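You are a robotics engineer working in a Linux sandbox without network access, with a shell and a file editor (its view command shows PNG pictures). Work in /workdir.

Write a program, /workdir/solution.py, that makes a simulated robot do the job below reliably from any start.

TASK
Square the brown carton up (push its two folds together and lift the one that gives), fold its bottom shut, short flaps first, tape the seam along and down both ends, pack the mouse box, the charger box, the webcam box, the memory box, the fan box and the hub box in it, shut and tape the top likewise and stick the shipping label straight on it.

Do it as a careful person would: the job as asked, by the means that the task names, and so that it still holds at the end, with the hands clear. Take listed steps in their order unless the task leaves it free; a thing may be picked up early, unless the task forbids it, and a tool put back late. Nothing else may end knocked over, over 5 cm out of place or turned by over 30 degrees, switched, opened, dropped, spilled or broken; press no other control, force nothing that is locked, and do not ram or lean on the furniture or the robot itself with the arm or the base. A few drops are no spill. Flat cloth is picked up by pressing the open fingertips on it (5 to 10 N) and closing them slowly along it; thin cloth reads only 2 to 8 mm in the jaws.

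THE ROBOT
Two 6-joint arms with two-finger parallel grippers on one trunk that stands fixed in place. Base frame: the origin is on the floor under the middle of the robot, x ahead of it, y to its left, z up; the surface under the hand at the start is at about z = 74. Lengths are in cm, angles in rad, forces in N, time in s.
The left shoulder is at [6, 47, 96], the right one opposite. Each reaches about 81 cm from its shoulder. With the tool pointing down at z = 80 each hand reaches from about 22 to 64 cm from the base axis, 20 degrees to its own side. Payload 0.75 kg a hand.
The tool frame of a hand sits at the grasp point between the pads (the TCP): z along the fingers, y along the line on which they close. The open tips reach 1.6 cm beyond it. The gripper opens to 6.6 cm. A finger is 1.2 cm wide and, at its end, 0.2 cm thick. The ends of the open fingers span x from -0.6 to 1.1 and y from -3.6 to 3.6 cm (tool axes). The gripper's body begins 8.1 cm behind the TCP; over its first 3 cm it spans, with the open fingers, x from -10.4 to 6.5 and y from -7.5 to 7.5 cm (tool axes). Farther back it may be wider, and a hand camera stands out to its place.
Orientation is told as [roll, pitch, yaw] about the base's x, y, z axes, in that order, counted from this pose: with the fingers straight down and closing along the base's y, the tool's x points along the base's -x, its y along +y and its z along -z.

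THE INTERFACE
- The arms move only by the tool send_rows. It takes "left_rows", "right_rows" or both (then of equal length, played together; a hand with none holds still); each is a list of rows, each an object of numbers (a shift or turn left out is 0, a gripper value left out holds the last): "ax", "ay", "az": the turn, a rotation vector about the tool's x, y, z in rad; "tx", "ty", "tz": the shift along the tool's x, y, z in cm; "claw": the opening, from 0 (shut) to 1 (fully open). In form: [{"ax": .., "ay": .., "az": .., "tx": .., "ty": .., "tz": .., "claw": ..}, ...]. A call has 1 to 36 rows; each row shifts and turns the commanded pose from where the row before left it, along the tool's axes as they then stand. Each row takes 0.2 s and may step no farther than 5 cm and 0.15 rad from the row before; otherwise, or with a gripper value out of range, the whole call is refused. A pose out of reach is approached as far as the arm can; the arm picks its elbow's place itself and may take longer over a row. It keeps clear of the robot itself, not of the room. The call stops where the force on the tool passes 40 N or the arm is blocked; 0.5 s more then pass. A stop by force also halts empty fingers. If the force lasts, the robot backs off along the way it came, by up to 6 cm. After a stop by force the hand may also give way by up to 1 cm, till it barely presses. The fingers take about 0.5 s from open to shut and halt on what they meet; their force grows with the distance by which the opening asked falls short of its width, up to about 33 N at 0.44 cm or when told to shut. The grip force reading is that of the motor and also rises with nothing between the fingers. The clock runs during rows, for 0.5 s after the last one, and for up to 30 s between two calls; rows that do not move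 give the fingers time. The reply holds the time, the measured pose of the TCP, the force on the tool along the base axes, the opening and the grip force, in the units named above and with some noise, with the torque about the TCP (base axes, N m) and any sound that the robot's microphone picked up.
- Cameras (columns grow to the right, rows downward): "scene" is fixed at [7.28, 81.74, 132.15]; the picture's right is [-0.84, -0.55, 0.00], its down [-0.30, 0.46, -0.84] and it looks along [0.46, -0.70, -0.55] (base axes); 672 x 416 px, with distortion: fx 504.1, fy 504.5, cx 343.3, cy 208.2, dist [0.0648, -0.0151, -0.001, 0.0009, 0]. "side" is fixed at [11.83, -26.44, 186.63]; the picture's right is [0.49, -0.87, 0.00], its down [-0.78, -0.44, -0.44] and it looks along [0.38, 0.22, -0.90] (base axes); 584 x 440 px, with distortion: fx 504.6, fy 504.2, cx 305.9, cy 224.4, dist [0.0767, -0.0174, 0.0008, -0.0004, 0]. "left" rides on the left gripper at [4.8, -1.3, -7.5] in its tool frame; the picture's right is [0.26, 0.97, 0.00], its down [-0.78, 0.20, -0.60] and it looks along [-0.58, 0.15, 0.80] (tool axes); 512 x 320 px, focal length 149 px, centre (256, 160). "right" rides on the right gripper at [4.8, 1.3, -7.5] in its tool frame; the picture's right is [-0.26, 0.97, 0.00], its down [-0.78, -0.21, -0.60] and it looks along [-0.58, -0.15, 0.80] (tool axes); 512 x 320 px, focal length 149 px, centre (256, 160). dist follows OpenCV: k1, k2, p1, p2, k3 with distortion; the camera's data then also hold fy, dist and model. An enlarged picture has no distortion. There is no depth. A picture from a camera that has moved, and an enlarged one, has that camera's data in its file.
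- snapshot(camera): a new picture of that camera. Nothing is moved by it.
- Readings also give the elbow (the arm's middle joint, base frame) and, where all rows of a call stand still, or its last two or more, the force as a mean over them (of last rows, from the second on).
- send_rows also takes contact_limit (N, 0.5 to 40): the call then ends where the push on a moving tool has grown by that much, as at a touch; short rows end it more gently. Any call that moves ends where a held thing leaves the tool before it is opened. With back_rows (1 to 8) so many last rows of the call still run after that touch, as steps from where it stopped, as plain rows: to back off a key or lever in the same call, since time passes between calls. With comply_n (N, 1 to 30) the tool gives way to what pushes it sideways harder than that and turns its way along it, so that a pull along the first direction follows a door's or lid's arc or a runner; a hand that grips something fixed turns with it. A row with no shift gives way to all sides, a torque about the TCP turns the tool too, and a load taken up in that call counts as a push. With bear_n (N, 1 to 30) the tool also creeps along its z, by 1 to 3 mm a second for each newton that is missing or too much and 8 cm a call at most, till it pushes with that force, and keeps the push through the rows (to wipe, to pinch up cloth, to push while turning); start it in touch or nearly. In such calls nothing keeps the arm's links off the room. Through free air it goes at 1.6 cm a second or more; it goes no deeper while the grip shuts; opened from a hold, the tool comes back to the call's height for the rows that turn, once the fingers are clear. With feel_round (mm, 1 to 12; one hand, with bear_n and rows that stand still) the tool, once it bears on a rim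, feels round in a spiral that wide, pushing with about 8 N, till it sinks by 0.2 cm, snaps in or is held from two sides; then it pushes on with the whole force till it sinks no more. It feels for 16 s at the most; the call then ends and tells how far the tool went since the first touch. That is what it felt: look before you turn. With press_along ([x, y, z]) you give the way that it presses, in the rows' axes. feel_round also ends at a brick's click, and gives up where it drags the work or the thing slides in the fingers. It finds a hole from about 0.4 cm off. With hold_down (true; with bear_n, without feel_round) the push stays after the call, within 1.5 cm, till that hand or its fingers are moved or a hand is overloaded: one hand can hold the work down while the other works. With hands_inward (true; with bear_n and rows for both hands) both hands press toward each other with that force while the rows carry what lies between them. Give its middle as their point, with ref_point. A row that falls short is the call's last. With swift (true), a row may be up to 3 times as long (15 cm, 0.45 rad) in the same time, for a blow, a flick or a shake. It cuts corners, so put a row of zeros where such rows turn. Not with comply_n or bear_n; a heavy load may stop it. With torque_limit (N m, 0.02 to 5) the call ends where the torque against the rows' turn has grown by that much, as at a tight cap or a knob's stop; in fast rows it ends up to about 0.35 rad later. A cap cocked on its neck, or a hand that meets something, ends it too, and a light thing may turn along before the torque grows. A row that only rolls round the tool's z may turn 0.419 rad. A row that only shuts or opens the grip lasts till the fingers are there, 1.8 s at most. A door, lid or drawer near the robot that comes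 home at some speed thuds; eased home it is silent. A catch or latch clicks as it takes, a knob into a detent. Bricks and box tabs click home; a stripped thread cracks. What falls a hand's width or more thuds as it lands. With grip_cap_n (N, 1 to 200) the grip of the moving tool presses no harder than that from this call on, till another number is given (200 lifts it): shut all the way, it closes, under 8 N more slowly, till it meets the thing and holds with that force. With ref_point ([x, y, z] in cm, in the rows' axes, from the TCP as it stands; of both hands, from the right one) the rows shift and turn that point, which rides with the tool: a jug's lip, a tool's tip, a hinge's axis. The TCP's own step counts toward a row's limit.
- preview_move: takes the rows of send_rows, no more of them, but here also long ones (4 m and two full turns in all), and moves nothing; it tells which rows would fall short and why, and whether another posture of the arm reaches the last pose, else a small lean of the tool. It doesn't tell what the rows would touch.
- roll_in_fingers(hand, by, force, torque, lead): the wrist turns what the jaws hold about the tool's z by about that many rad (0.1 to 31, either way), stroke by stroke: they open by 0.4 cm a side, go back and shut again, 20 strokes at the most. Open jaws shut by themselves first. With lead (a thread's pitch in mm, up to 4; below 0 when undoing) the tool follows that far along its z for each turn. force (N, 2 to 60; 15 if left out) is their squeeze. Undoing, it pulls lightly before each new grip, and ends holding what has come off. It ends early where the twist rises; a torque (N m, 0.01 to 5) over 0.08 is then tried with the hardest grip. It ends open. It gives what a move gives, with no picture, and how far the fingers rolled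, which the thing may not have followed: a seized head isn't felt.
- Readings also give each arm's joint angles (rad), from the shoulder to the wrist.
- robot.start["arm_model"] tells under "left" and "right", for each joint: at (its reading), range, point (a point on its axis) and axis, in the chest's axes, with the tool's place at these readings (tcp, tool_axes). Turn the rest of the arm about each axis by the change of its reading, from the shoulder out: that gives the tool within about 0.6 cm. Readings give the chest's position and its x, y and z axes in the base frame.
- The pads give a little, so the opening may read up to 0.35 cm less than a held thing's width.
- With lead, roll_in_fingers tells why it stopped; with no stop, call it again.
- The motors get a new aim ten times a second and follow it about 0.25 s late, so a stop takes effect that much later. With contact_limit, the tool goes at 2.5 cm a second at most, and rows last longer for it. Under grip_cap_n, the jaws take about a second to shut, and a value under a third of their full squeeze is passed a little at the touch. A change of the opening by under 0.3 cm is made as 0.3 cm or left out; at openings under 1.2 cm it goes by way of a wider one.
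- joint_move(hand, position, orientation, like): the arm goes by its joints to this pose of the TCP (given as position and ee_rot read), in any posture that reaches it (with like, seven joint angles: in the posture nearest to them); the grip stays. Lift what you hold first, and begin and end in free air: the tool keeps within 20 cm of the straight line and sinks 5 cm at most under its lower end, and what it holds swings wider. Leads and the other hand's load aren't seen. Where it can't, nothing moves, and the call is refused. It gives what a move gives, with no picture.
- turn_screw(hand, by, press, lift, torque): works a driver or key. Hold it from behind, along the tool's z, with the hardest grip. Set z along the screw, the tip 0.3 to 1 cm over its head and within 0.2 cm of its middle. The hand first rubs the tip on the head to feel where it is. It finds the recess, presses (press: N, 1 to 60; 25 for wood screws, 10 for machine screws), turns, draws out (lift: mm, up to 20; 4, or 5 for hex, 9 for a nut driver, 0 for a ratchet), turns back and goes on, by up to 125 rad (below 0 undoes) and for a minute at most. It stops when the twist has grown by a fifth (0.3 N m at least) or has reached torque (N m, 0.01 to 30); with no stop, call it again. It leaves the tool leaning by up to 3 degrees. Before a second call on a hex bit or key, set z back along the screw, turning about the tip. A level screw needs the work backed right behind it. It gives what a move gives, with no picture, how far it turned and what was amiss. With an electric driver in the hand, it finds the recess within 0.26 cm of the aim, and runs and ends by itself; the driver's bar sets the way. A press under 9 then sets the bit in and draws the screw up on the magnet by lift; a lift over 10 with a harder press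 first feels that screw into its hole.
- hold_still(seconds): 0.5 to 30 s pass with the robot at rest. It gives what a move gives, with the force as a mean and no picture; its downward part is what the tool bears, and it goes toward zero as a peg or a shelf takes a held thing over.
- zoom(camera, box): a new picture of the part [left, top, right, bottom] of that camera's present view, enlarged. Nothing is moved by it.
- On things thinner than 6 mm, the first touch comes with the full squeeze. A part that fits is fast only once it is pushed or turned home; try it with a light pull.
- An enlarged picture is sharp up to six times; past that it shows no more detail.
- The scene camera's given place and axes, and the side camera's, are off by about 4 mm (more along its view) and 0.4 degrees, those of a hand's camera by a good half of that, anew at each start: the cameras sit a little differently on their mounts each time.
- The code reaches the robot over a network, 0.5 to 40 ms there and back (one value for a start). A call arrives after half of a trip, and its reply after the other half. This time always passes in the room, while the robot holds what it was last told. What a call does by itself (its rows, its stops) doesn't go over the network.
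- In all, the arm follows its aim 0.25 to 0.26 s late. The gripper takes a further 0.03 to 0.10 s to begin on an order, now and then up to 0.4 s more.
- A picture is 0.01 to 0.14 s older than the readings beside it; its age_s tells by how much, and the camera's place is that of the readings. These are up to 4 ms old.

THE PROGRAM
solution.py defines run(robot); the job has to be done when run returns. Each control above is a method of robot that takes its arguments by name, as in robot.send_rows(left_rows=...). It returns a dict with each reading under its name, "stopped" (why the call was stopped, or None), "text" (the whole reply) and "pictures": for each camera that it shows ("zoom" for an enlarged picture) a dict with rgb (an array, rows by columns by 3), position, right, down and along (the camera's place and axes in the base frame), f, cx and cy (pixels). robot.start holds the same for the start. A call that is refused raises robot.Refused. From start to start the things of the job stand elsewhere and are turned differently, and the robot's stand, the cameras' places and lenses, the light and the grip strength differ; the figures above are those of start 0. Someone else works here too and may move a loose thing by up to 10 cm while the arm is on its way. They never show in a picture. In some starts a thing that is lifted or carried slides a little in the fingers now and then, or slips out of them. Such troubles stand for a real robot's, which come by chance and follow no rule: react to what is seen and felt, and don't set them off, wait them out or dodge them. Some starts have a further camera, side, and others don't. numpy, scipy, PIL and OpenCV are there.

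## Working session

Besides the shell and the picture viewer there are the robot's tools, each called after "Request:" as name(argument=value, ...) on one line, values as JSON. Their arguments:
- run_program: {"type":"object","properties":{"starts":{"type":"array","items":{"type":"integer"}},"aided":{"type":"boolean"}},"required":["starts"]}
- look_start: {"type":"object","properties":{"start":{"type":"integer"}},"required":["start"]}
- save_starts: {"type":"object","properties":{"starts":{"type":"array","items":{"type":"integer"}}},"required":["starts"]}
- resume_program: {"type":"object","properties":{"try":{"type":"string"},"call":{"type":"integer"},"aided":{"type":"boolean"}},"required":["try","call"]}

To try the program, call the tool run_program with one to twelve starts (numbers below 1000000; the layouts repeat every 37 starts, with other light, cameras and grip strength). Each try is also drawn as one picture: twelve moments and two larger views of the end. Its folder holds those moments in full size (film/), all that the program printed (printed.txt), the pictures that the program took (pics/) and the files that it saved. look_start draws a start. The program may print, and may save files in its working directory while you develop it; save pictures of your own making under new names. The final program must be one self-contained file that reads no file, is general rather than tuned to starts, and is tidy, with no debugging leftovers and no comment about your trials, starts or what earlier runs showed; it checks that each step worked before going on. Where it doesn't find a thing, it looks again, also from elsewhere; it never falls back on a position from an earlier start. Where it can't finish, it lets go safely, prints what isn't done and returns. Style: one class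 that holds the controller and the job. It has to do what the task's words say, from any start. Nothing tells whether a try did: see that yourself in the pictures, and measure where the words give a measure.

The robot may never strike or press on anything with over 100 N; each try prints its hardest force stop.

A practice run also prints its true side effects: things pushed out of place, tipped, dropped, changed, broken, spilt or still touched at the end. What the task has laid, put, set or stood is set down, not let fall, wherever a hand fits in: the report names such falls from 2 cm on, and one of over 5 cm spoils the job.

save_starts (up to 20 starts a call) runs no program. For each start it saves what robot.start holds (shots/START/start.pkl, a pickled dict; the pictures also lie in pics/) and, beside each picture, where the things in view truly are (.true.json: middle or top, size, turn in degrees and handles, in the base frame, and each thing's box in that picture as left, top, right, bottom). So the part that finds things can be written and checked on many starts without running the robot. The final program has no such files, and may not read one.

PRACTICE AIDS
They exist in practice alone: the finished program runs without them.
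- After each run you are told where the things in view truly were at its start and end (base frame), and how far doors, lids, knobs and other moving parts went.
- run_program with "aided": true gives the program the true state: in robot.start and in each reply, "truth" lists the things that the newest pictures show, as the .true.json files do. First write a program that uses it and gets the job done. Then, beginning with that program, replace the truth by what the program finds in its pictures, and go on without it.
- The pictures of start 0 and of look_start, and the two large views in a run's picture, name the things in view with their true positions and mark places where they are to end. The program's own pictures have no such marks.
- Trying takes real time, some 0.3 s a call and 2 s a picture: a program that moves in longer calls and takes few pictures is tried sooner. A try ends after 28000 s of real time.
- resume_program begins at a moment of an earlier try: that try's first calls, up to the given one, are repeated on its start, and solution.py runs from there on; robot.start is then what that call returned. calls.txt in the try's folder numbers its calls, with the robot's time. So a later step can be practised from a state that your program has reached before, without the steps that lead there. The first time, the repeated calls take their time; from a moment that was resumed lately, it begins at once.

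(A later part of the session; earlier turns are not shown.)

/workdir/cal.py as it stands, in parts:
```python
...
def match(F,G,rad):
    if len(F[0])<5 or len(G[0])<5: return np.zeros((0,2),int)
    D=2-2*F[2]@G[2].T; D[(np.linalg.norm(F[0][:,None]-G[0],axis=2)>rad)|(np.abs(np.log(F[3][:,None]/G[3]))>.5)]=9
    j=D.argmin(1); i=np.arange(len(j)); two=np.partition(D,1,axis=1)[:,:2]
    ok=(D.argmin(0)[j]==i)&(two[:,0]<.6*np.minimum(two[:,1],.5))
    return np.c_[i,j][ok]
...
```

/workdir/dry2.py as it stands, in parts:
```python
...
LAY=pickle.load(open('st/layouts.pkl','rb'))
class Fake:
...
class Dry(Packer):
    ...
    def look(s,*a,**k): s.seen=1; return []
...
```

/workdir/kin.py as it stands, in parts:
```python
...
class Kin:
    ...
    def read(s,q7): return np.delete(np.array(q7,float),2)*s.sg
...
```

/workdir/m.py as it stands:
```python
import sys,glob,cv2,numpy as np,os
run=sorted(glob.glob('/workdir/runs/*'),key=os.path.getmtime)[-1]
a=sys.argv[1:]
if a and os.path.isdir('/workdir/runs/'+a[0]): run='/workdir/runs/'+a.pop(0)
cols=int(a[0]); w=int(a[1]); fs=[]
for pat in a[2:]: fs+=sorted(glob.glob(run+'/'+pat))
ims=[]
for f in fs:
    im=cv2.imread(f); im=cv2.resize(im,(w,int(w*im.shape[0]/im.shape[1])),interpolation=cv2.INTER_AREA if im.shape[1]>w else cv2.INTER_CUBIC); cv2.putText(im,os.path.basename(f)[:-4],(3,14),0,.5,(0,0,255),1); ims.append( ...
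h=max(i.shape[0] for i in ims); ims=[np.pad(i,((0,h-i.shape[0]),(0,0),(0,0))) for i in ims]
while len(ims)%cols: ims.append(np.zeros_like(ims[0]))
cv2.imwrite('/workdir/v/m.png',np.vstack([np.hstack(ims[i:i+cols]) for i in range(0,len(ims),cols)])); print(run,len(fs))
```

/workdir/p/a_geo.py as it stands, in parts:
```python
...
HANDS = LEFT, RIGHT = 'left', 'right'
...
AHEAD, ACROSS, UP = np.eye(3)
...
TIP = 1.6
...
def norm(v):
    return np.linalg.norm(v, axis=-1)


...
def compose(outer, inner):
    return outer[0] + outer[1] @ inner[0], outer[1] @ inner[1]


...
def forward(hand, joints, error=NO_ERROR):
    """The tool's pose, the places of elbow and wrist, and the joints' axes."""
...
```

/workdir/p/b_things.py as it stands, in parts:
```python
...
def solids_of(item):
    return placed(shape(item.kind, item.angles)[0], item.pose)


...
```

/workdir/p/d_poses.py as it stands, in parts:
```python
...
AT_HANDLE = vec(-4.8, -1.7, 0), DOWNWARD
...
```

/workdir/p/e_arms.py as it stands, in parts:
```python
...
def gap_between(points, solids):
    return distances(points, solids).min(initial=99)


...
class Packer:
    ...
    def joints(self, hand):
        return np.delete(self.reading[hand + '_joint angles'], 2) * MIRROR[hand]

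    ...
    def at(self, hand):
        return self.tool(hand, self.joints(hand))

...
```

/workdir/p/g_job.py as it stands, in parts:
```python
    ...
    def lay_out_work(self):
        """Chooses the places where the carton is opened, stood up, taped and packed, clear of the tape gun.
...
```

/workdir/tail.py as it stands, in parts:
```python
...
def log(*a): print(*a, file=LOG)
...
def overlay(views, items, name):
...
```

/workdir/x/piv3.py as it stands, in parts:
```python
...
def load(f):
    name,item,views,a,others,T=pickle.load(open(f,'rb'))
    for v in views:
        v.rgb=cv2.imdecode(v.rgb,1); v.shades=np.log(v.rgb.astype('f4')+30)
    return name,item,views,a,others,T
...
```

```bash
cd /workdir; N=7 W=200 ./sm 110; grep -n -E "hub|STEP [189] " runs/110_start288/log.txt | cut -c1-190 | tail -30; grep -n -E "hub" runs/110_start250/log.txt | cut -c1-190 | tail -14
```

```text
== 110_start214: STEP 20 take the hands away  call 844 t 1228 real 920 | END call 844 t 1228 real 920
   417 MISS hub hub [34.06 57.71 75.2 ] yaw 114.2 q0.32 c0.12 moved 0.6 | err [9.46 0.41 0.  ] -5.8 tilt 0 | close_in:1281 take_box:1442 pack:1537
   817 MISS feeder feeder [ 37.17 -46.25  81.5 ] yaw -14.6 q0.74 c0.00 moved 1.3 | err [-2.93 -0.55 -9.8 ] 0.4 | peel_label:2082
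== 110_start215: STEP 20 take the hands away  call 850 t 1231 real 876 | END call 850 t 1231 real 876
   825 MISS feeder feeder [ 43.41 -32.88  81.5 ] yaw -15.0 q0.59 c0.03 moved 0.1 | err [ -2.29   0.92 -10.  ] 4.0 | peel_label:2082
== 110_start231: STEP 20 take the hands away  call 893 t 1294 real 925 | END call 893 t 1294 real 925
  STOPPED 731 stopped in row 2 (right hand): the force on the tool passed its limit at 40 N (the readings are from after the stop); the commanded pose is now the measured one
ERROR 16 731 RuntimeError('the arm stopped short (stopped in row 2 (right hand): the force on the tool passed its limit at 40 N (the readings are from after the stop); the commanded pose is now the me
   866 MISS feeder feeder [ 47.15 -33.15  81.5 ] yaw 7.3 q0.58 c0.03 moved 0.2 | err [-2.95 -0.65 -9.7 ] 0.3 | peel_label:2082
== 110_start250: STEP 20 take the hands away  call 936 t 1328 real 949 | END call 936 t 1328 real 949
   462 MISS hub hub [41.7  56.86 75.2 ] yaw 94.1 q0.75 c0.20 moved 2.1 | err [ 0.8  -4.14  0.  ] 4.1 tilt 0 | close_in:1281 take_box:1442 pack:1537
ERROR 8 475 RuntimeError('there is no room for the fingers at the hub box') ['pack:1537', 'take_box:1444']
   909 MISS feeder feeder [ 63.87 -44.65  81.5 ] yaw -27.6 q0.64 c0.04 moved 0.1 | err [-2.33  0.75 -9.5 ] 1.4 | peel_label:2082
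== 110_start252: STEP 20 take the hands away  call 888 t 1258 real 926 | END call 888 t 1258 real 926
   591 MISS mouse mouse [58.87 49.17 75.9 ] yaw 103.3 q0.54 c0.13 moved 1.9 | err [-0.63  6.27  0.  ] 12.3 tilt 0 | hover:1270 close_in:1278 take_box:1442
  STOPPED 650 stopped in row 3 (left hand): the held thing left the tool; the commanded pose is now the measured one
ERROR 13 650 RuntimeError('the arm stopped short (stopped in row 3 (left hand): the held thing left the tool; the commanded pose is now the measured one)') ['pack:1537', 'take_box:1456', 'move:1061', 
   658 MISS charger charger [27.81 65.03 78.9 ] yaw -56.3 q0.67 c0.33 moved 7.9 | err [-4.49  5.83  3.2 ] 1.7 tilt 0 | <genexpr>:1231 spot_fallen:1232 find_fallen:1260
   658 MISS charger charger [28.01 64.61 80.2 ] yaw -54.9 q0.65 c0.48 moved 7.4 | err [-4.29  5.41  4.5 ] 3.1 tilt 0 | <genexpr>:1231 spot_fallen:1232 find_fallen:1260
   658 MISS charger charger [31.72 60.42 76.46] yaw -71.2 q0.61 c0.23 moved 1.8 | err [-0.58  1.22  0.76] -13.2 tilt 0 | <genexpr>:1231 spot_fallen:1232 find_fallen:1260
   658 MISS charger charger [27.28 64.75 77.81] yaw 128.7 q0.81 c0.15 moved 8.0 | err [-5.02  5.55  2.11] 6.7 tilt 0 | <genexpr>:1231 spot_fallen:1232 find_fallen:1260
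== 110_start274: STEP 20 take the hands away  call 880 t 1273 real 923 | END call 880 t 1273 real 923
   854 MISS feeder feeder [ 55.53 -49.91  81.5 ] yaw -13.3 q0.63 c-0.01 moved 0.0 | err [ -2.27   0.39 -10.  ] -0.3 | peel_label:2082
== 110_start278: STEP 20 take the hands away  call 804 t 1230 real 887 | END call 804 t 1230 real 887
   777 MISS feeder feeder [ 43.76 -37.79  81.5 ] yaw -18.4 q0.64 c0.01 moved 0.0 | err [-2.54  0.91 -9.9 ] -0.4 | peel_label:2082
== 110_start287: STEP 20 take the hands away  call 883 t 1258 real 886 | END call 883 t 1258 real 886
== 110_start288: STEP 8 pack the hub box  call 487 t 784 real 590 | END call 496 t 799 real 600
ERROR 8 442 RuntimeError('there is no room for the fingers at the hub box') ['pack:1537', 'take_box:1444']
ERROR 8 451 RuntimeError('neither hand can take the hub box') ['pack:1535', 'move_box:1513']
ERROR 8 460 RuntimeError('neither hand can take the hub box') ['pack:1535', 'move_box:1513']
ERROR 8 469 RuntimeError('neither hand can take the hub box') ['pack:1535', 'move_box:1513']
ERROR 8 478 RuntimeError('neither hand can take the hub box') ['pack:1535', 'move_box:1513']
ERROR 8 487 RuntimeError('neither hand can take the hub box') ['pack:1535', 'move_box:1513']
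== 110_start295: STEP 20 take the hands away  call 808 t 1194 real 880 | END call 808 t 1194 real 880
   780 MISS feeder feeder [ 67.3 -38.8  81.5] yaw 2.3 q0.67 c0.01 moved 0.1 | err [-2.4 -0.2 -9.7] 0.3 | peel_label:2082
10:   60 spot hub hub [49.26 21.97 75.2 ] yaw 49.4 q0.86 c0.73 moved 3.7 | err [0.16 0.07 0.  ] 0.4 tilt 0 | locate:1331 survey:1344
11:STEP 1 make room wood_end 67.0 y0 15 call 60 t 106 real 183
12:   64 spot hub hub [49.23 21.95 75.2 ] yaw 49.4 q1.00 c0.64 moved 0.0 | err [0.13 0.05 0.  ] 0.4 tilt 0 | hover:1270 close_in:1278 take_box:1442
13:   68 spot hub hub [49.2  21.92 75.2 ] yaw 49.9 q1.00 c0.71 moved 0.0 | err [0.1  0.02 0.  ] 0.9 tilt 0 | close_in:1281 take_box:1442 move_box:1511
14:   85 spot hub hub [49.01 55.68 75.2 ] yaw 60.1 q1.00 c0.82 moved 0.2 | err [0.21 0.08 0.  ] 0.1 tilt 0 | set_box_down:1473 move_box:1512 make_room:1520
70:STEP 8 pack the hub box  call 420 t 690 real 535
71:   425 spot hub hub [49.06 55.7  75.2 ] yaw 59.3 q1.00 c0.62 moved 0.1 | err [0.26 0.1  0.  ] -0.7 tilt 0 | hover:1270 close_in:1278 take_box:1442
72:   432 spot hub hub [51.65 57.49 75.2 ] yaw 58.1 q1.00 c0.51 moved 3.1 | err [0.35 0.09 0.  ] -1.9 tilt 0 | close_in:1281 take_box:1442 pack:1537
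73:   436 spot hub hub [51.52 57.48 75.2 ] yaw 59.5 q1.00 c0.49 moved 0.1 | err [0.22 0.08 0.  ] -0.5 tilt 0 | hover:1270 close_in:1278 take_box:1442
74:   442 spot hub hub [51.53 57.49 75.2 ] yaw 59.7 q1.00 c0.57 moved 0.0 | err [0.23 0.09 0.  ] -0.3 tilt 0 | close_in:1281 take_box:1442 pack:1537
75:ERROR 8 442 RuntimeError('there is no room for the fingers at the hub box') ['pack:1537', 'take_box:1444']
78:STEP 8 pack the hub box  call 451 t 725 real 554
79:ERROR 8 451 RuntimeError('neither hand can take the hub box') ['pack:1535', 'move_box:1513']
82:STEP 8 pack the hub box  call 460 t 740 real 564
83:ERROR 8 460 RuntimeError('neither hand can take the hub box') ['pack:1535', 'move_box:1513']
86:STEP 8 pack the hub box  call 469 t 755 real 573
87:ERROR 8 469 RuntimeError('neither hand can take the hub box') ['pack:1535', 'move_box:1513']
90:STEP 8 pack the hub box  call 478 t 770 real 582
91:ERROR 8 478 RuntimeError('neither hand can take the hub box') ['pack:1535', 'move_box:1513']
94:STEP 8 pack the hub box  call 487 t 784 real 590
95:ERROR 8 487 RuntimeError('neither hand can take the hub box') ['pack:1535', 'move_box:1513']
75:STEP 8 pack the hub box  call 453 t 734 real 569
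76:   458 spot hub hub [39.97 55.65 75.2 ] yaw 89.6 q0.99 c0.30 moved 0.1 | err [ 0.57 -0.45  0.  ] -0.4 tilt 0 | hover:1270 close_in:1278 take_box:1442
77:   462 MISS hub hub [41.7  56.86 75.2 ] yaw 94.1 q0.75 c0.20 moved 2.1 | err [ 0.8  -4.14  0.  ] 4.1 tilt 0 | close_in:1281 take_box:1442 pack:1537
78:   465 spot hub hub [41.14 62.12 75.2 ] yaw 96.9 q1.00 c0.28 moved 6.6 | err [0.24 1.12 0.  ] 6.9 tilt 0 | close_in:1281 take_box:1442 pack:1537
79:   469 spot hub hub [41.48 60.46 75.2 ] yaw 89.4 q0.95 c0.48 moved 1.7 | err [ 0.58 -0.54  0.  ] -0.6 tilt 0 | hover:1270 close_in:1278 take_box:1442
80:   475 spot hub hub [41.45 60.58 75.2 ] yaw 89.6 q0.98 c0.38 moved 0.1 | err [ 0.55 -0.42  0.  ] -0.4 tilt 0 | close_in:1281 take_box:1442 pack:1537
81:ERROR 8 475 RuntimeError('there is no room for the fingers at the hub box') ['pack:1537', 'take_box:1444']
84:STEP 8 pack the hub box  call 484 t 766 real 590
85:   488 spot hub hub [41.4  60.49 75.2 ] yaw 88.4 q0.97 c0.53 moved 0.1 | err [ 0.5  -0.51  0.  ] -1.6 tilt 0 | hover:1270 close_in:1278 take_box:1442
86:   492 spot hub hub [41.41 60.48 75.2 ] yaw 88.0 q0.94 c0.48 moved 0.0 | err [ 0.51 -0.52  0.  ] -2.0 tilt 0 | close_in:1281 take_box:1442 move_box:1511
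87:   507 spot hub hub [39.57 57.91 75.2 ] yaw 81.5 q0.99 c0.52 moved 0.7 | err [ 0.57 -0.49  0.  ] -0.5 tilt 0 | set_box_down:1473 move_box:1512 pack:1535
88:   511 spot hub hub [39.5  57.87 75.2 ] yaw -99.0 q1.00 c0.35 moved 0.1 | err [ 0.5  -0.53  0.  ] -1.0 tilt 0 | hover:1270 close_in:1278 take_box:1442
89:   517 spot hub hub [39.51 57.85 75.2 ] yaw -99.2 q1.00 c0.35 moved 0.0 | err [ 0.51 -0.55  0.  ] -1.2 tilt 0 | close_in:1281 take_box:1442 pack:1537
91:   528 gauge hub slid [-0.08  0.04 -0.03] [-0.2  0.8  0.9] w 3.50 | err [ 0.27 -0.48 -0.05] -0.7 tilt 25 | pack:1545
```

```bash
cd /workdir; cat > x/mv.py <<'E'
import glob,re,numpy as np
out=[]
for f in sorted(glob.glob('runs/*/log.txt')):
    last={}; step=None
    for l in open(f):
        if l.startswith('STEP'): step=l.split()[1]
        if l.startswith(('RECOVER','ERROR')): last={}
        m=re.match(r'\s+(\d+) (spot|MISS) (\w+) \w+ \[([^\]]*)\] yaw (\S+).*err \[([^\]]*)\] (\S+) tilt \S+ \| (.*)',l)
        if not m: continue
        n=m[3]; p=np.array(m[4].split(),float)-np.array(m[6].split(),float); yaw=float(m[5])-float(m[7])
        if n in last and n not in('gun',) and 'take_box' in m[8] and np.linalg.norm(p-last[n][0])>1.5 and 'fallen' not in m[8]:
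            a=last[n][0]; out.append((f[5:-8],step,n,a[:2].round(1),p[:2].round(1),np.linalg.norm(p-a).round(1),round((yaw-last[n][1]+45)%90-45),'r %.0f->%.0f'%(np.linalg.norm(a[:2]-(6,47)),np.linalg.norm(p[:2]-(6,47)))))
        last[n]=p,yaw
seen=set()
for o in out:
    k=(o[0].split('_')[1],o[2],o[5])
    if k not in seen: print(*o)
    seen.add(k)
E
python3 x/mv.py | cut -c1-110
```

```text
085_start0 1 memory [42.1 21.8] [42.1 23.8] 2.0 0 r 44->43
086_start19 9 fan [53.5 61.3] [61.5 60. ] 8.1 1 r 50->57
088_start21 1 mouse [39.5 31.9] [44.8 30.6] 5.5 3 r 37->42
092_start27 1 hub [65.3 21.3] [70.9 29.5] 9.9 1 r 65->67
093_start18 1 hub [44.5 24.7] [42.9 30.3] 5.8 -2 r 44->41
093_start18 1 hub [42.9 30.3] [42.4 32.4] 2.2 0 r 41->39
093_start25 11 webcam [43.  52.3] [39.2 48.4] 5.4 0 r 37->33
093_start25 11 webcam [39.2 48.4] [36.3 45.3] 4.2 0 r 33->30
096_start116 1 fan [51.9 13.5] [55.6 18.3] 6.1 0 r 57->57
096_start116 1 fan [55.6 18.3] [57.9 21.1] 3.6 0 r 57->58
096_start117 1 hub [64.2  8.7] [65.2 13.9] 5.3 0 r 70->68
096_start117 1 hub [65.2 13.9] [65.6 15.5] 1.6 0 r 68->67
096_start118 1 webcam [61.7 29.9] [61.1 36.9] 7.0 2 r 58->56
098_start207 1 fan [50.2 18. ] [46. 21.] 5.2 6 r 53->48
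098_start208 1 fan [58.  16.7] [63.3 24.7] 9.6 2 r 60->61
098_start212 13 charger [50.4 46.7] [43.8 42.4] 7.9 -2 r 44->38
098_start214 12 mouse [46.  60.3] [39.4 58.5] 6.8 9 r 42->35
099_start203 1 hub [44.5 24.7] [44.6 32.1] 7.4 2 r 44->41
099_start215 1 webcam [46.5 38.4] [52. 42.] 6.6 3 r 41->46
099_start221 1 fan [66.8 27.6] [62.7 18.8] 9.7 -4 r 64->63
099_start231 1 mouse [39.3 37.2] [40.5 42.9] 5.8 -2 r 35->35
099_start231 1 mouse [40.5 42.9] [41.5 47. ] 4.2 5 r 35->36
110_start214 8 hub [34.1 57.3] [24.6 57.3] 9.5 0 r 30->21
110_start250 8 hub [39.4 56.1] [40.9 61. ] 5.1 0 r 35->38
110_start252 12 mouse [59.1 51.7] [59.5 42.9] 8.8 0 r 53->54
110_start288 8 hub [48.8 55.6] [51.3 57.4] 3.1 0 r 44->46
```

```bash
cd /workdir; grep -B8 -A12 "STOPPED 731" runs/110_start231/log.txt | cut -c1-330; grep "ERROR 16" runs/110_start231/log.txt | cut -c200-400
```

```text
STEP 15 push the carton to the tape gun  call 686 t 958 real 701
   692 spot carton crate [38.17  9.4  79.2 ] yaw -1.3 [  0.  88.  85. -90. -87.] q0.89 c0.56 moved 0.1 | err [-0.21 -0.05  0.  ] -0.3 bab=90 bat=-90 baw=89 frt=-87 leb=90 let=89 lew=91 rit=88 riw=91 | hover:1270 shove_to_tape_place:1848
   698 spot carton crate [38.08 -3.98 79.2 ] yaw -0.0 [  0.  88.  85. -90. -87.] q0.88 c0.49 moved 0.1 | err [-0.22 -0.13  0.  ] -1.0 bab=90 bat=-90 baw=89 leb=90 let=89 lew=91 rib=90 rit=88 riw=91 | shove_to_tape_place:1855
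STEP 16 shut and tape the top  call 698 t 987 real 716
   704 spot carton crate [38.08 -3.97 79.2 ] yaw 0.1 [  0.  88.  85. -90. -87.] q0.89 c0.55 moved 0.0 | err [-0.21 -0.12  0.  ] -0.9 bab=90 bat=-90 baw=89 frt=-87 let=89 lew=91 rit=88 riw=91 | hover:1270 close_long_flaps:1768 tape_seam:2031
   715 spot carton crate [38.35 -4.25 79.2 ] yaw 0.3 [ 1. 90. 90. 90. 90.] q0.94 c0.57 moved 0.4 | err [-0.21 -0.1   0.  ] 0.3 bat=88 baw=90 frb=90 frt=90 let=90 rit=90 riw=90 | check_seam:1782 close_long_flaps:1778 tape_seam:2031
   720 spot gun gun [ 52.3  -20.04  76.9 ] yaw 1.3 q0.95 c0.53 moved 0.0 | err [-0.2  -0.04  0.  ] 0.3 tilt 0 | hover:1270 close_in:1278 grip_gun:1899
   727 spot gun gun [ 52.25 -20.03  76.9 ] yaw 1.4 q0.94 c0.54 moved 0.1 | err [-0.25 -0.03  0.  ] 0.4 tilt 0 | close_in:1281 grip_gun:1899 take_gun:1928
  STOPPED 731 stopped in row 2 (right hand): the force on the tool passed its limit at 40 N (the readings are from after the stop); the commanded pose is now the measured one
ERROR 16 731 RuntimeError('the arm stopped short (stopped in row 2 (right hand): the force on the tool passed its limit at 40 N (the readings are from after the stop); the commanded pose is now the measured one)') ['tape_seam:2032', 'take_gun:1928', 'grip_gun:1903', 'settle:1024', 'heed:957']
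RECOVER 731
   743 spot carton crate [38.01 -2.63 79.2 ] yaw -5.6 [ 1. 87. 78. 27. 31.] q0.94 c0.44 moved 1.7 | err [-0.29 -0.03  0.  ] 0.4 frb=90 frt=31 leb=90 let=89 lew=90 | recover:2196 recover:2331 <genexpr>:2215
   747 spot carton crate [38.02 -2.62 79.2 ] yaw -5.5 [ 1. 87. 78. 27. 31.] q0.89 c0.49 moved 0.0 | err [-0.27 -0.02  0.  ] 0.5 bab=90 bat=28 baw=90 frt=31 let=89 lew=90 rit=88 riw=90 | hover:1270 fetch_carton:2177 recover:2198
   755 spot carton crate [37.45 -3.81 79.21] yaw -0.0 [ 1. 87. 78. 27. 31.] q0.90 c0.48 moved 0.1 | err [-0.27 -0.06  0.01] -0.0 bab=90 bat=28 baw=90 frt=31 let=89 lew=90 rit=88 riw=90 | fetch_carton:2182 recover:2198 recover:2331
STEP 16 shut and tape the top  call 756 t 1074 real 772
   762 spot carton crate [37.42 -3.83 79.2 ] yaw -0.1 [ 1. 87. 78. 27. 31.] q0.90 c0.57 moved 0.0 | err [-0.29 -0.08  0.01] -0.1 bab=90 bat=28 baw=90 frt=31 let=89 rit=88 riw=90 | hover:1270 close_long_flaps:1768 tape_seam:2031
   770 spot carton crate [37.47 -3.91 79.2 ] yaw 0.1 [ 1. 90. 90. 90. 90.] q0.92 c0.45 moved 0.1 | err [-0.22 -0.16  0.  ] 0.1 bat=88 baw=90 frb=90 frt=90 let=90 rit=90 riw=90 | check_seam:1782 close_long_flaps:1778 tape_seam:2031
   775 spot gun gun [ 52.3  -20.02  76.9 ] yaw 1.4 q0.96 c0.56 moved 0.0 | err [-0.2  -0.02  0.  ] 0.4 tilt 0 | hover:1270 close_in:1278 grip_gun:1899
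   779 spot gun gun [ 52.26 -20.01  76.9 ] yaw 1.3 q0.94 c0.58 moved 0.0 | err [-0.24 -0.01  0.  ] 0.3 tilt 0 | close_in:1281 grip_gun:1899 take_gun:1928
   787 gauge gun slid [ 0.08 -0.02  0.11] [0.3 0.4 0.3] w 2.16 | err [-0.26 -0.14  0.  ] 0.2 tilt 90 | gauge_gun:1944 tape_seam:2034
   789 spot carton crate [37.51 -3.96 79.2 ] yaw 0.1 [ 1. 90. 90. 90. 90.] q0.93 c0.63 moved 0.1 | err [-0.28 -0.11  0.  ] 0.1 bab=90 bat=88 baw=90 frb=90 frt=90 let=90 rit=90 riw=90 | tape_seam:2035
easured one)') ['tape_seam:2032', 'take_gun:1928', 'grip_gun:1903', 'settle:1024', 'heed:957']
```

```bash
cd /workdir; cat > x/jl.py <<'E'
import sys,glob,pickle
exec(''.join(open(f).read() for f in sorted(glob.glob('/workdir/p/[a-z]_*.py'))))
np.set_printoptions(precision=2,suppress=True,linewidth=170)
R=sys.argv[1]; a,b=map(int,sys.argv[2].split('-'))
err=pickle.load(open(f'runs/{R}/s2.pkl','rb'))[0]['error']
for l in open(f'runs/{R}/joints.txt'):
    w=l.split()
    if a<=int(w[0])<=b:
        v=np.array(w[4:],float); h=w[1]; p,q=forward(h,v[:6],err[h])[0],forward(h,v[6:12],err[h])[0]
        print(w[0],h,w[2],'aim',p[0],'lag',q[0]-p[0],'q',v[:6],'dq',np.degrees(v[6:12]-v[:6]).round(1),'bias',np.degrees(v[18:]).round(1))
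E
python3 x/jl.py 110_start231 720-733; python3 x/jl.py 110_start231 775-783; sed -n 728,733p runs/110_start231/calls.txt | cut -c1-300
```

```text
721 right move aim [ 47.54 -21.85  81.9 ] lag [ 0.18 -0.09  0.22] q [0.54 0.64 1.44 0.01 1.06 0.48] dq [-0.1 -0.1 -0.3 -0.4  0.2 -0.5] bias [ 0.  0.  0.  0. -0. -0.]
722 right settle aim [ 47.54 -21.85  81.9 ] lag [-0.02 -0.08 -0.25] q [0.54 0.64 1.44 0.01 1.06 0.48] dq [-0.1  0.3  0.   0.  -0.1  0.2] bias [ 0.   0.1  0.3  0.2 -0.2  0.3]
723 right settle aim [ 47.54 -21.85  81.9 ] lag [-0.15  0.06 -0.25] q [0.54 0.64 1.44 0.01 1.06 0.48] dq [ 0.1  0.3  0.   0.2  0.1 -0. ] bias [ 0.1  0.5  0.3  0.2 -0.2  0.2]
724 right settle aim [ 47.54 -21.85  81.9 ] lag [-0.02 -0.16 -0.25] q [0.54 0.64 1.44 0.01 1.06 0.48] dq [-0.   0.3  0.  -0.4  0.1 -0.3] bias [ 0.1  0.2  0.3  0.2 -0.2  0.2]
728 right move aim [ 47.54 -21.85  76.9 ] lag [0.24 0.11 0.93] q [0.54 0.73 1.46 0.01 0.95 0.48] dq [ 0.1 -0.9 -0.4 -0.4  0.8  0.4] bias [ 0.1  0.2  0.2  0.2 -0.2  0.2]
729 right settle aim [ 47.54 -21.85  76.9 ] lag [0.38 0.12 0.96] q [0.54 0.73 1.46 0.01 0.95 0.48] dq [-0.  -1.1 -0.  -0.2 -0.1  0.7] bias [ 0.   1.1  0.6  0.4 -1.  -0.2]
730 right settle aim [ 47.54 -21.85  76.9 ] lag [0.33 0.14 0.91] q [0.54 0.73 1.46 0.01 0.95 0.48] dq [-0.  -1.1  0.1 -0.1 -0.2  0.6] bias [ 0.   2.2  0.6  0.6 -1.  -0.9]
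731 right settle aim [ 47.91 -21.7   77.83] lag [0. 0. 0.] q [0.54 0.71 1.46 0.01 0.95 0.48] dq [0. 0. 0. 0. 0. 0.] bias [0. 0. 0. 0. 0. 0.]
732 left move aim [36.28 -0.41 87.88] lag [ 0.   -0.6   1.84] q [-0.77  0.54  1.79 -1.75  0.62  0.59] dq [-0.4 -1.5 -0.4 -0.8  0.1  0.5] bias [0. 0. 0. 0. 0. 0.]
733 left move aim [36.25  3.92 94.39] lag [ 0.12 -0.14  1.1 ] q [-0.69  0.32  1.89 -1.56  0.68  0.41] dq [ 0.1 -0.9 -0.4 -0.1  0.3 -0. ] bias [0. 0. 0. 0. 0. 0.]
776 right move aim [ 47.54 -21.84  81.9 ] lag [-0.   -0.01  0.09] q [0.54 0.64 1.44 0.01 1.06 0.47] dq [ 0.1 -0.1  0.  -0.2  0.   0.2] bias [0. 0. 0. 0. 0. 0.]
780 right move aim [ 47.54 -21.84  76.9 ] lag [-0.13  0.02 -0.02] q [0.54 0.73 1.46 0.01 0.95 0.47] dq [ 0.2 -0.1  0.2 -0.2 -0.1  0. ] bias [0. 0. 0. 0. 0. 0.]
781 right grip aim [ 47.54 -21.84  76.9 ] lag [-0.13  0.03 -0.12] q [0.54 0.73 1.46 0.01 0.95 0.47] dq [ 0.2  0.   0.2 -0.2 -0.2  0. ] bias [0. 0. 0. 0. 0. 0.]
783 right move aim [ 46.61 -23.92 117.68] lag [ 0.1  -0.02 -0.02] q [0.07 0.2  1.59 1.59 1.51 1.13] dq [-0.   0.3 -0.2  0.2  0.2  0.5] bias [0. 0. 0. 0. 0. 0.]
728 1026.5 s send_rows
729 1027.3 s send_rows
730 1028.2 s send_rows
731 1029.3 s send_rows
732 1030.8 s send_rows
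733 1032.7 s send_rows
```

```bash
cd /workdir; python3 m.py 110_start231 1 1300 f0727_gun.jpg f0779_gun.jpg
```

```text
/workdir/runs/110_start231 2
```

View /workdir/v/m.png

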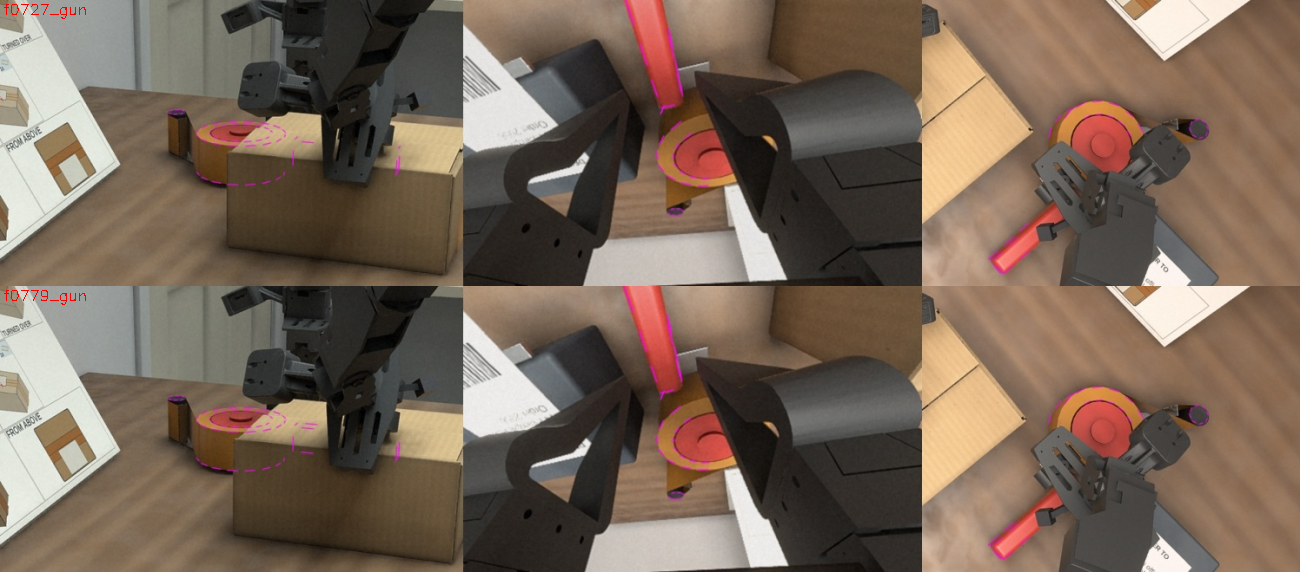

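```bash
cd /workdir; cat > x/lk.py <<'E'
s.reading=s.robot.hold_still(seconds=.5)
p=s.at(RIGHT)[0]+4*UP
overlay(s.look(p,12,HANDS),[],'look')
for v in s.look(p,11,HANDS): cv2.imwrite('look_%s.png'%v.camera,v.rgb[...,::-1])
log(s.at(RIGHT),s.reading['right_force'],s.reading['right_torque'])
raise SystemExit
E
./build state=/workdir/runs/110_start231/e731.pkl from=16 pre=lk
```

```text
(no output)
```

Request:
resume_program(try="110_start231", call=729, aided=true)

```text
start 231: the program ran to its end; ended at 1029 s after 9 calls; force stops 0; side effects: parcel front top is still touched; parcel label feed is still touched; parcel back top is still touched; picture: runs/111_start231/film.png
truly, at the start (base frame, cm): brown carton middle [41.0, 15.2, 74.2], turned -82.0 degrees; mouse box middle [39.3, 37.2, 75.9], turned 123.0 degrees; brown carton inside top [36.5, 14.7, 82.3], turned -82.0 degrees; charger box middle [37.7, 55.3, 75.7], turned -169.0 degrees; webcam box middle [62.6, 10.3, 76.3], turned -96.0 degrees; memory box middle [67.7, 36.6, 75.0], turned -47.0 degrees; fan box middle [51.8, 38.1, 75.2], turned -90.0 degrees; hub box middle [54.6, 57.9, 75.2], turned 49.0 degrees; shipping label middle [47.3, -32.7, 81.5], turned -85.0 degrees; brown carton back bottom flap middle [34.0, -1.8, 75.1], turned to 0.0 degrees (shut 90.0, open 0.0); brown carton back wall middle [43.1, -0.6, 75.1], turned to 178.0 degrees (shut 90.0, open 0.0); brown carton front bottom flap middle [31.9, 14.0, 74.2], turned to 0.0 degrees (shut 90.0, open 0.0); brown carton left bottom flap middle [31.9, 17.1, 74.8], turned to 0.0 degrees (shut 90.0, open 0.0); brown carton left wall middle [40.6, 18.2, 74.8], turned to 2.0 degrees (shut 90.0, open 0.0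); brown carton back top flap middle [52.1, 0.6, 75.1], turned to 0.0 degrees (shut 90.0, open 0.0); brown carton front top flap middle [50.0, 16.4, 74.2], turned to 0.0 degrees (shut 90.0, open 0.0)
truly, at the end (base frame, cm): brown carton middle [38.5, -12.3, 79.2], turned -180.0 degrees; mouse box middle [38.5, -7.2, 76.2], turned -180.0 degrees; brown carton inside top [38.5, -4.1, 74.8], turned -180.0 degrees; charger box middle [38.8, -7.2, 79.8], turned 0.0 degrees; webcam box middle [38.9, 1.3, 76.8], turned 90.0 degrees; memory box middle [32.3, -5.5, 75.7], turned 0.0 degrees; fan box middle [45.6, -8.3, 75.9], turned -1.0 degrees; hub box middle [44.4, -0.9, 75.9], turned 177.0 degrees; shipping label middle [47.3, -32.7, 81.5], turned -85.0 degrees; brown carton front top flap middle [38.5, -8.2, 84.3], turned to 90.3 degrees (shut 90.0, open 0.0); brown carton back top flap middle [38.6, 0.0, 84.4], turned to 88.3 degrees (shut 90.0, open 0.0); brown carton right top flap middle [31.5, -4.2, 83.9], turned to 90.0 degrees (shut 90.0, open 0.0); red tape gun middle [52.5, -20.0, 76.9], turned 1.0 degrees; brown carton left top flap middle [45.7, -4.0, 83.9], turned to 90.0 degrees (shut 90.0, open 0.0); brown carton back wall middle [38.6, 4.1, 79.2], turned to 89.5 degrees (shut 90.0, open 0.0); label feeder middle [49.9, -32.5, 77.7], turned -85.0 degrees
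truly, parts that move: brown carton back bottom flap turns from 90 (shut) to 0 (open) degrees: 0 at the start, -3.3 to 90.3 on the way, 90 at the end; brown carton back wall turns from 90 (shut) to 0 (open) degrees: 178 at the start, 45 to 178 on the way, 89.5 at the end; brown carton front bottom flap turns from 90 (shut) to 0 (open) degrees: 0 at the start, -0.9 to 90.3 on the way, 90 at the end; brown carton left bottom flap turns from 90 (shut) to 0 (open) degrees: 0 at the start, 0 to 141.9 on the way, 89.7 at the end; brown carton left wall turns from 90 (shut) to 0 (open) degrees: 2 at the start, 2 to 135 on the way, 90.5 at the end; brown carton back top flap turns from 90 (shut) to 0 (open) degrees: 0 at the start, -153.7 to 90.3 on the way, 88.3 at the end; brown carton front top flap turns from 90 (shut) to 0 (open) degrees: 0 at the start, -148.8 to 90.3 on the way, 90.3 at the end; brown carton left top flap turns from 90 (shut) to 0 (open) degrees: 0 at the start, 0 to 146 on the way, 90 at the end
```

```bash
cd /workdir; cat runs/111_start231/log.txt; python3 m.py 111_start231 2 700 look_scene.png look_side.png look_right.png look_left.png
```

```text
(array([ 47.86, -21.77,  77.81]), array([[-1.  , -0.01,  0.02],
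       [-0.01,  1.  ,  0.01],
       [-0.02,  0.01, -1.  ]])) [-7.7, -0.8, 30.0] [-1.44, -0.8, -0.46]
stopped as asked
END call 740 t 1028 real 364
/workdir/runs/111_start231 4
```

View /workdir/v/m.png

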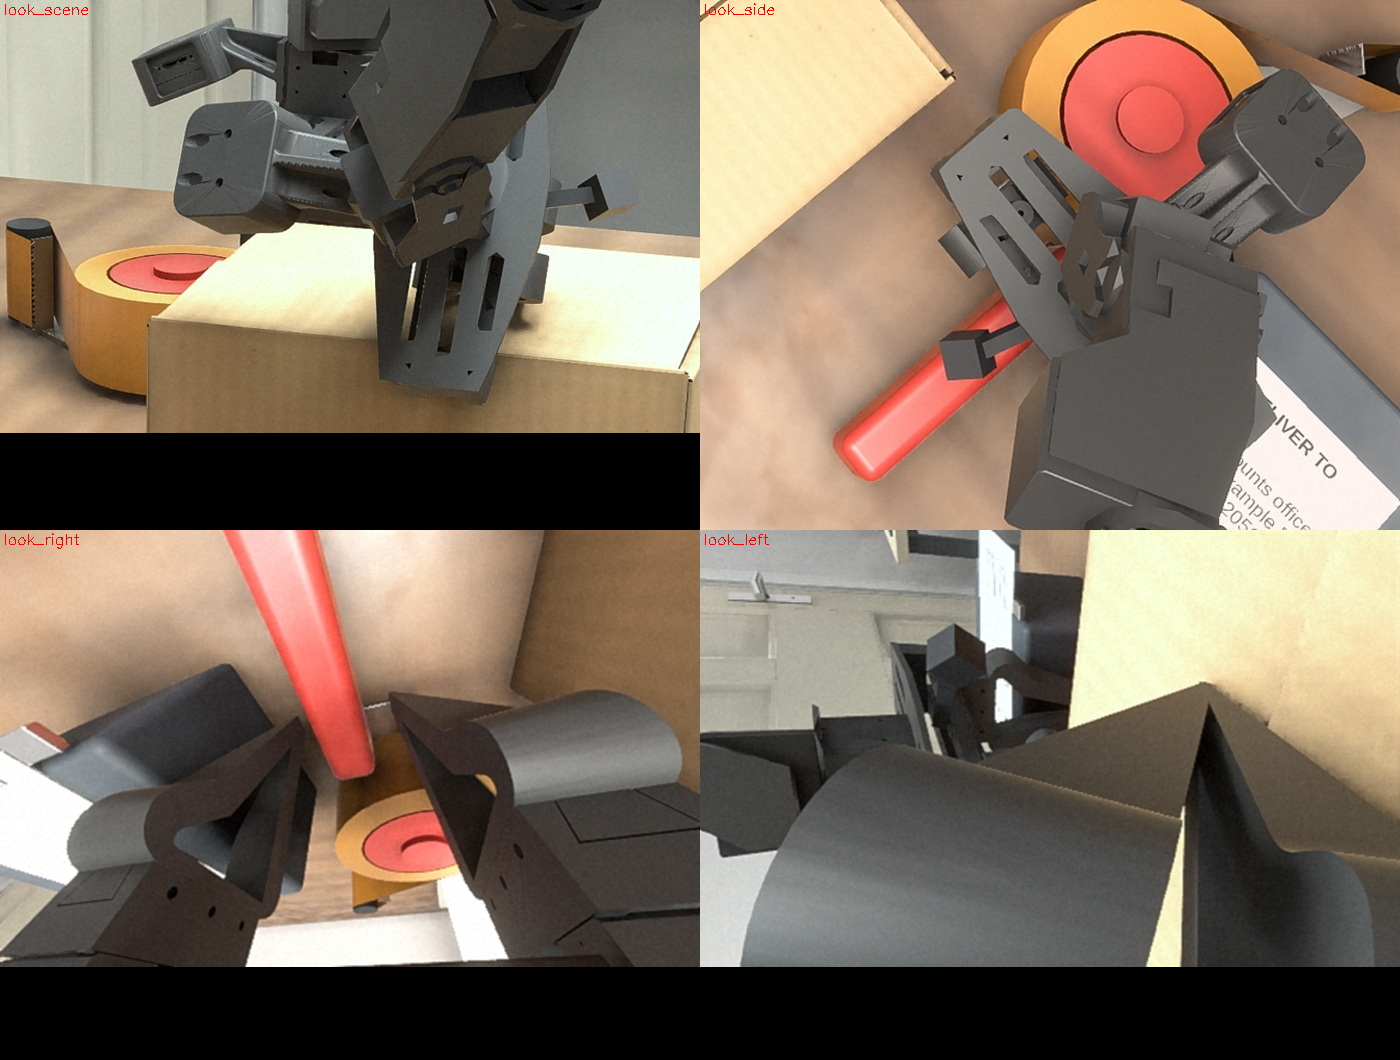

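```bash
cd /workdir; cat > x/knuck.py <<'E'
exec(open('dry2.py').read().split("for n in [int(a)")[0])
for n in range(37):
    r=Fake(n); p=r.p=Dry(r); p.things=LAY[n]; p.lay_out_work()
    out=[]
    for g in p.things['gun'].pose,p.gun_home:
        pose=compose(g,AT_HANDLE); P=np.array([(x,sd*(1.9+2.6),TIP-5.1) for x in (-1.8,0,1.8) for sd in(-1,1)])
        out.append(gap_between(pose[0]+P@pose[1].T,solids_of(p.things['feeder'])))
    if min(out)<2: print(n,np.round(out,1),p.things['gun'].pose[0],p.gun_home[0],p.tape_place)
E
python3 x/knuck.py
```

```text
9 [4.3 0.5] [ 52.06 -15.96  76.9 ] [ 52.06 -19.76  76.9 ] [37.6 -3.5  0. ]
30 [4.1 1.4] [ 43.57 -16.43  76.9 ] [ 43.57 -20.23  76.9 ] [37.6  -4.05  0.  ]
```

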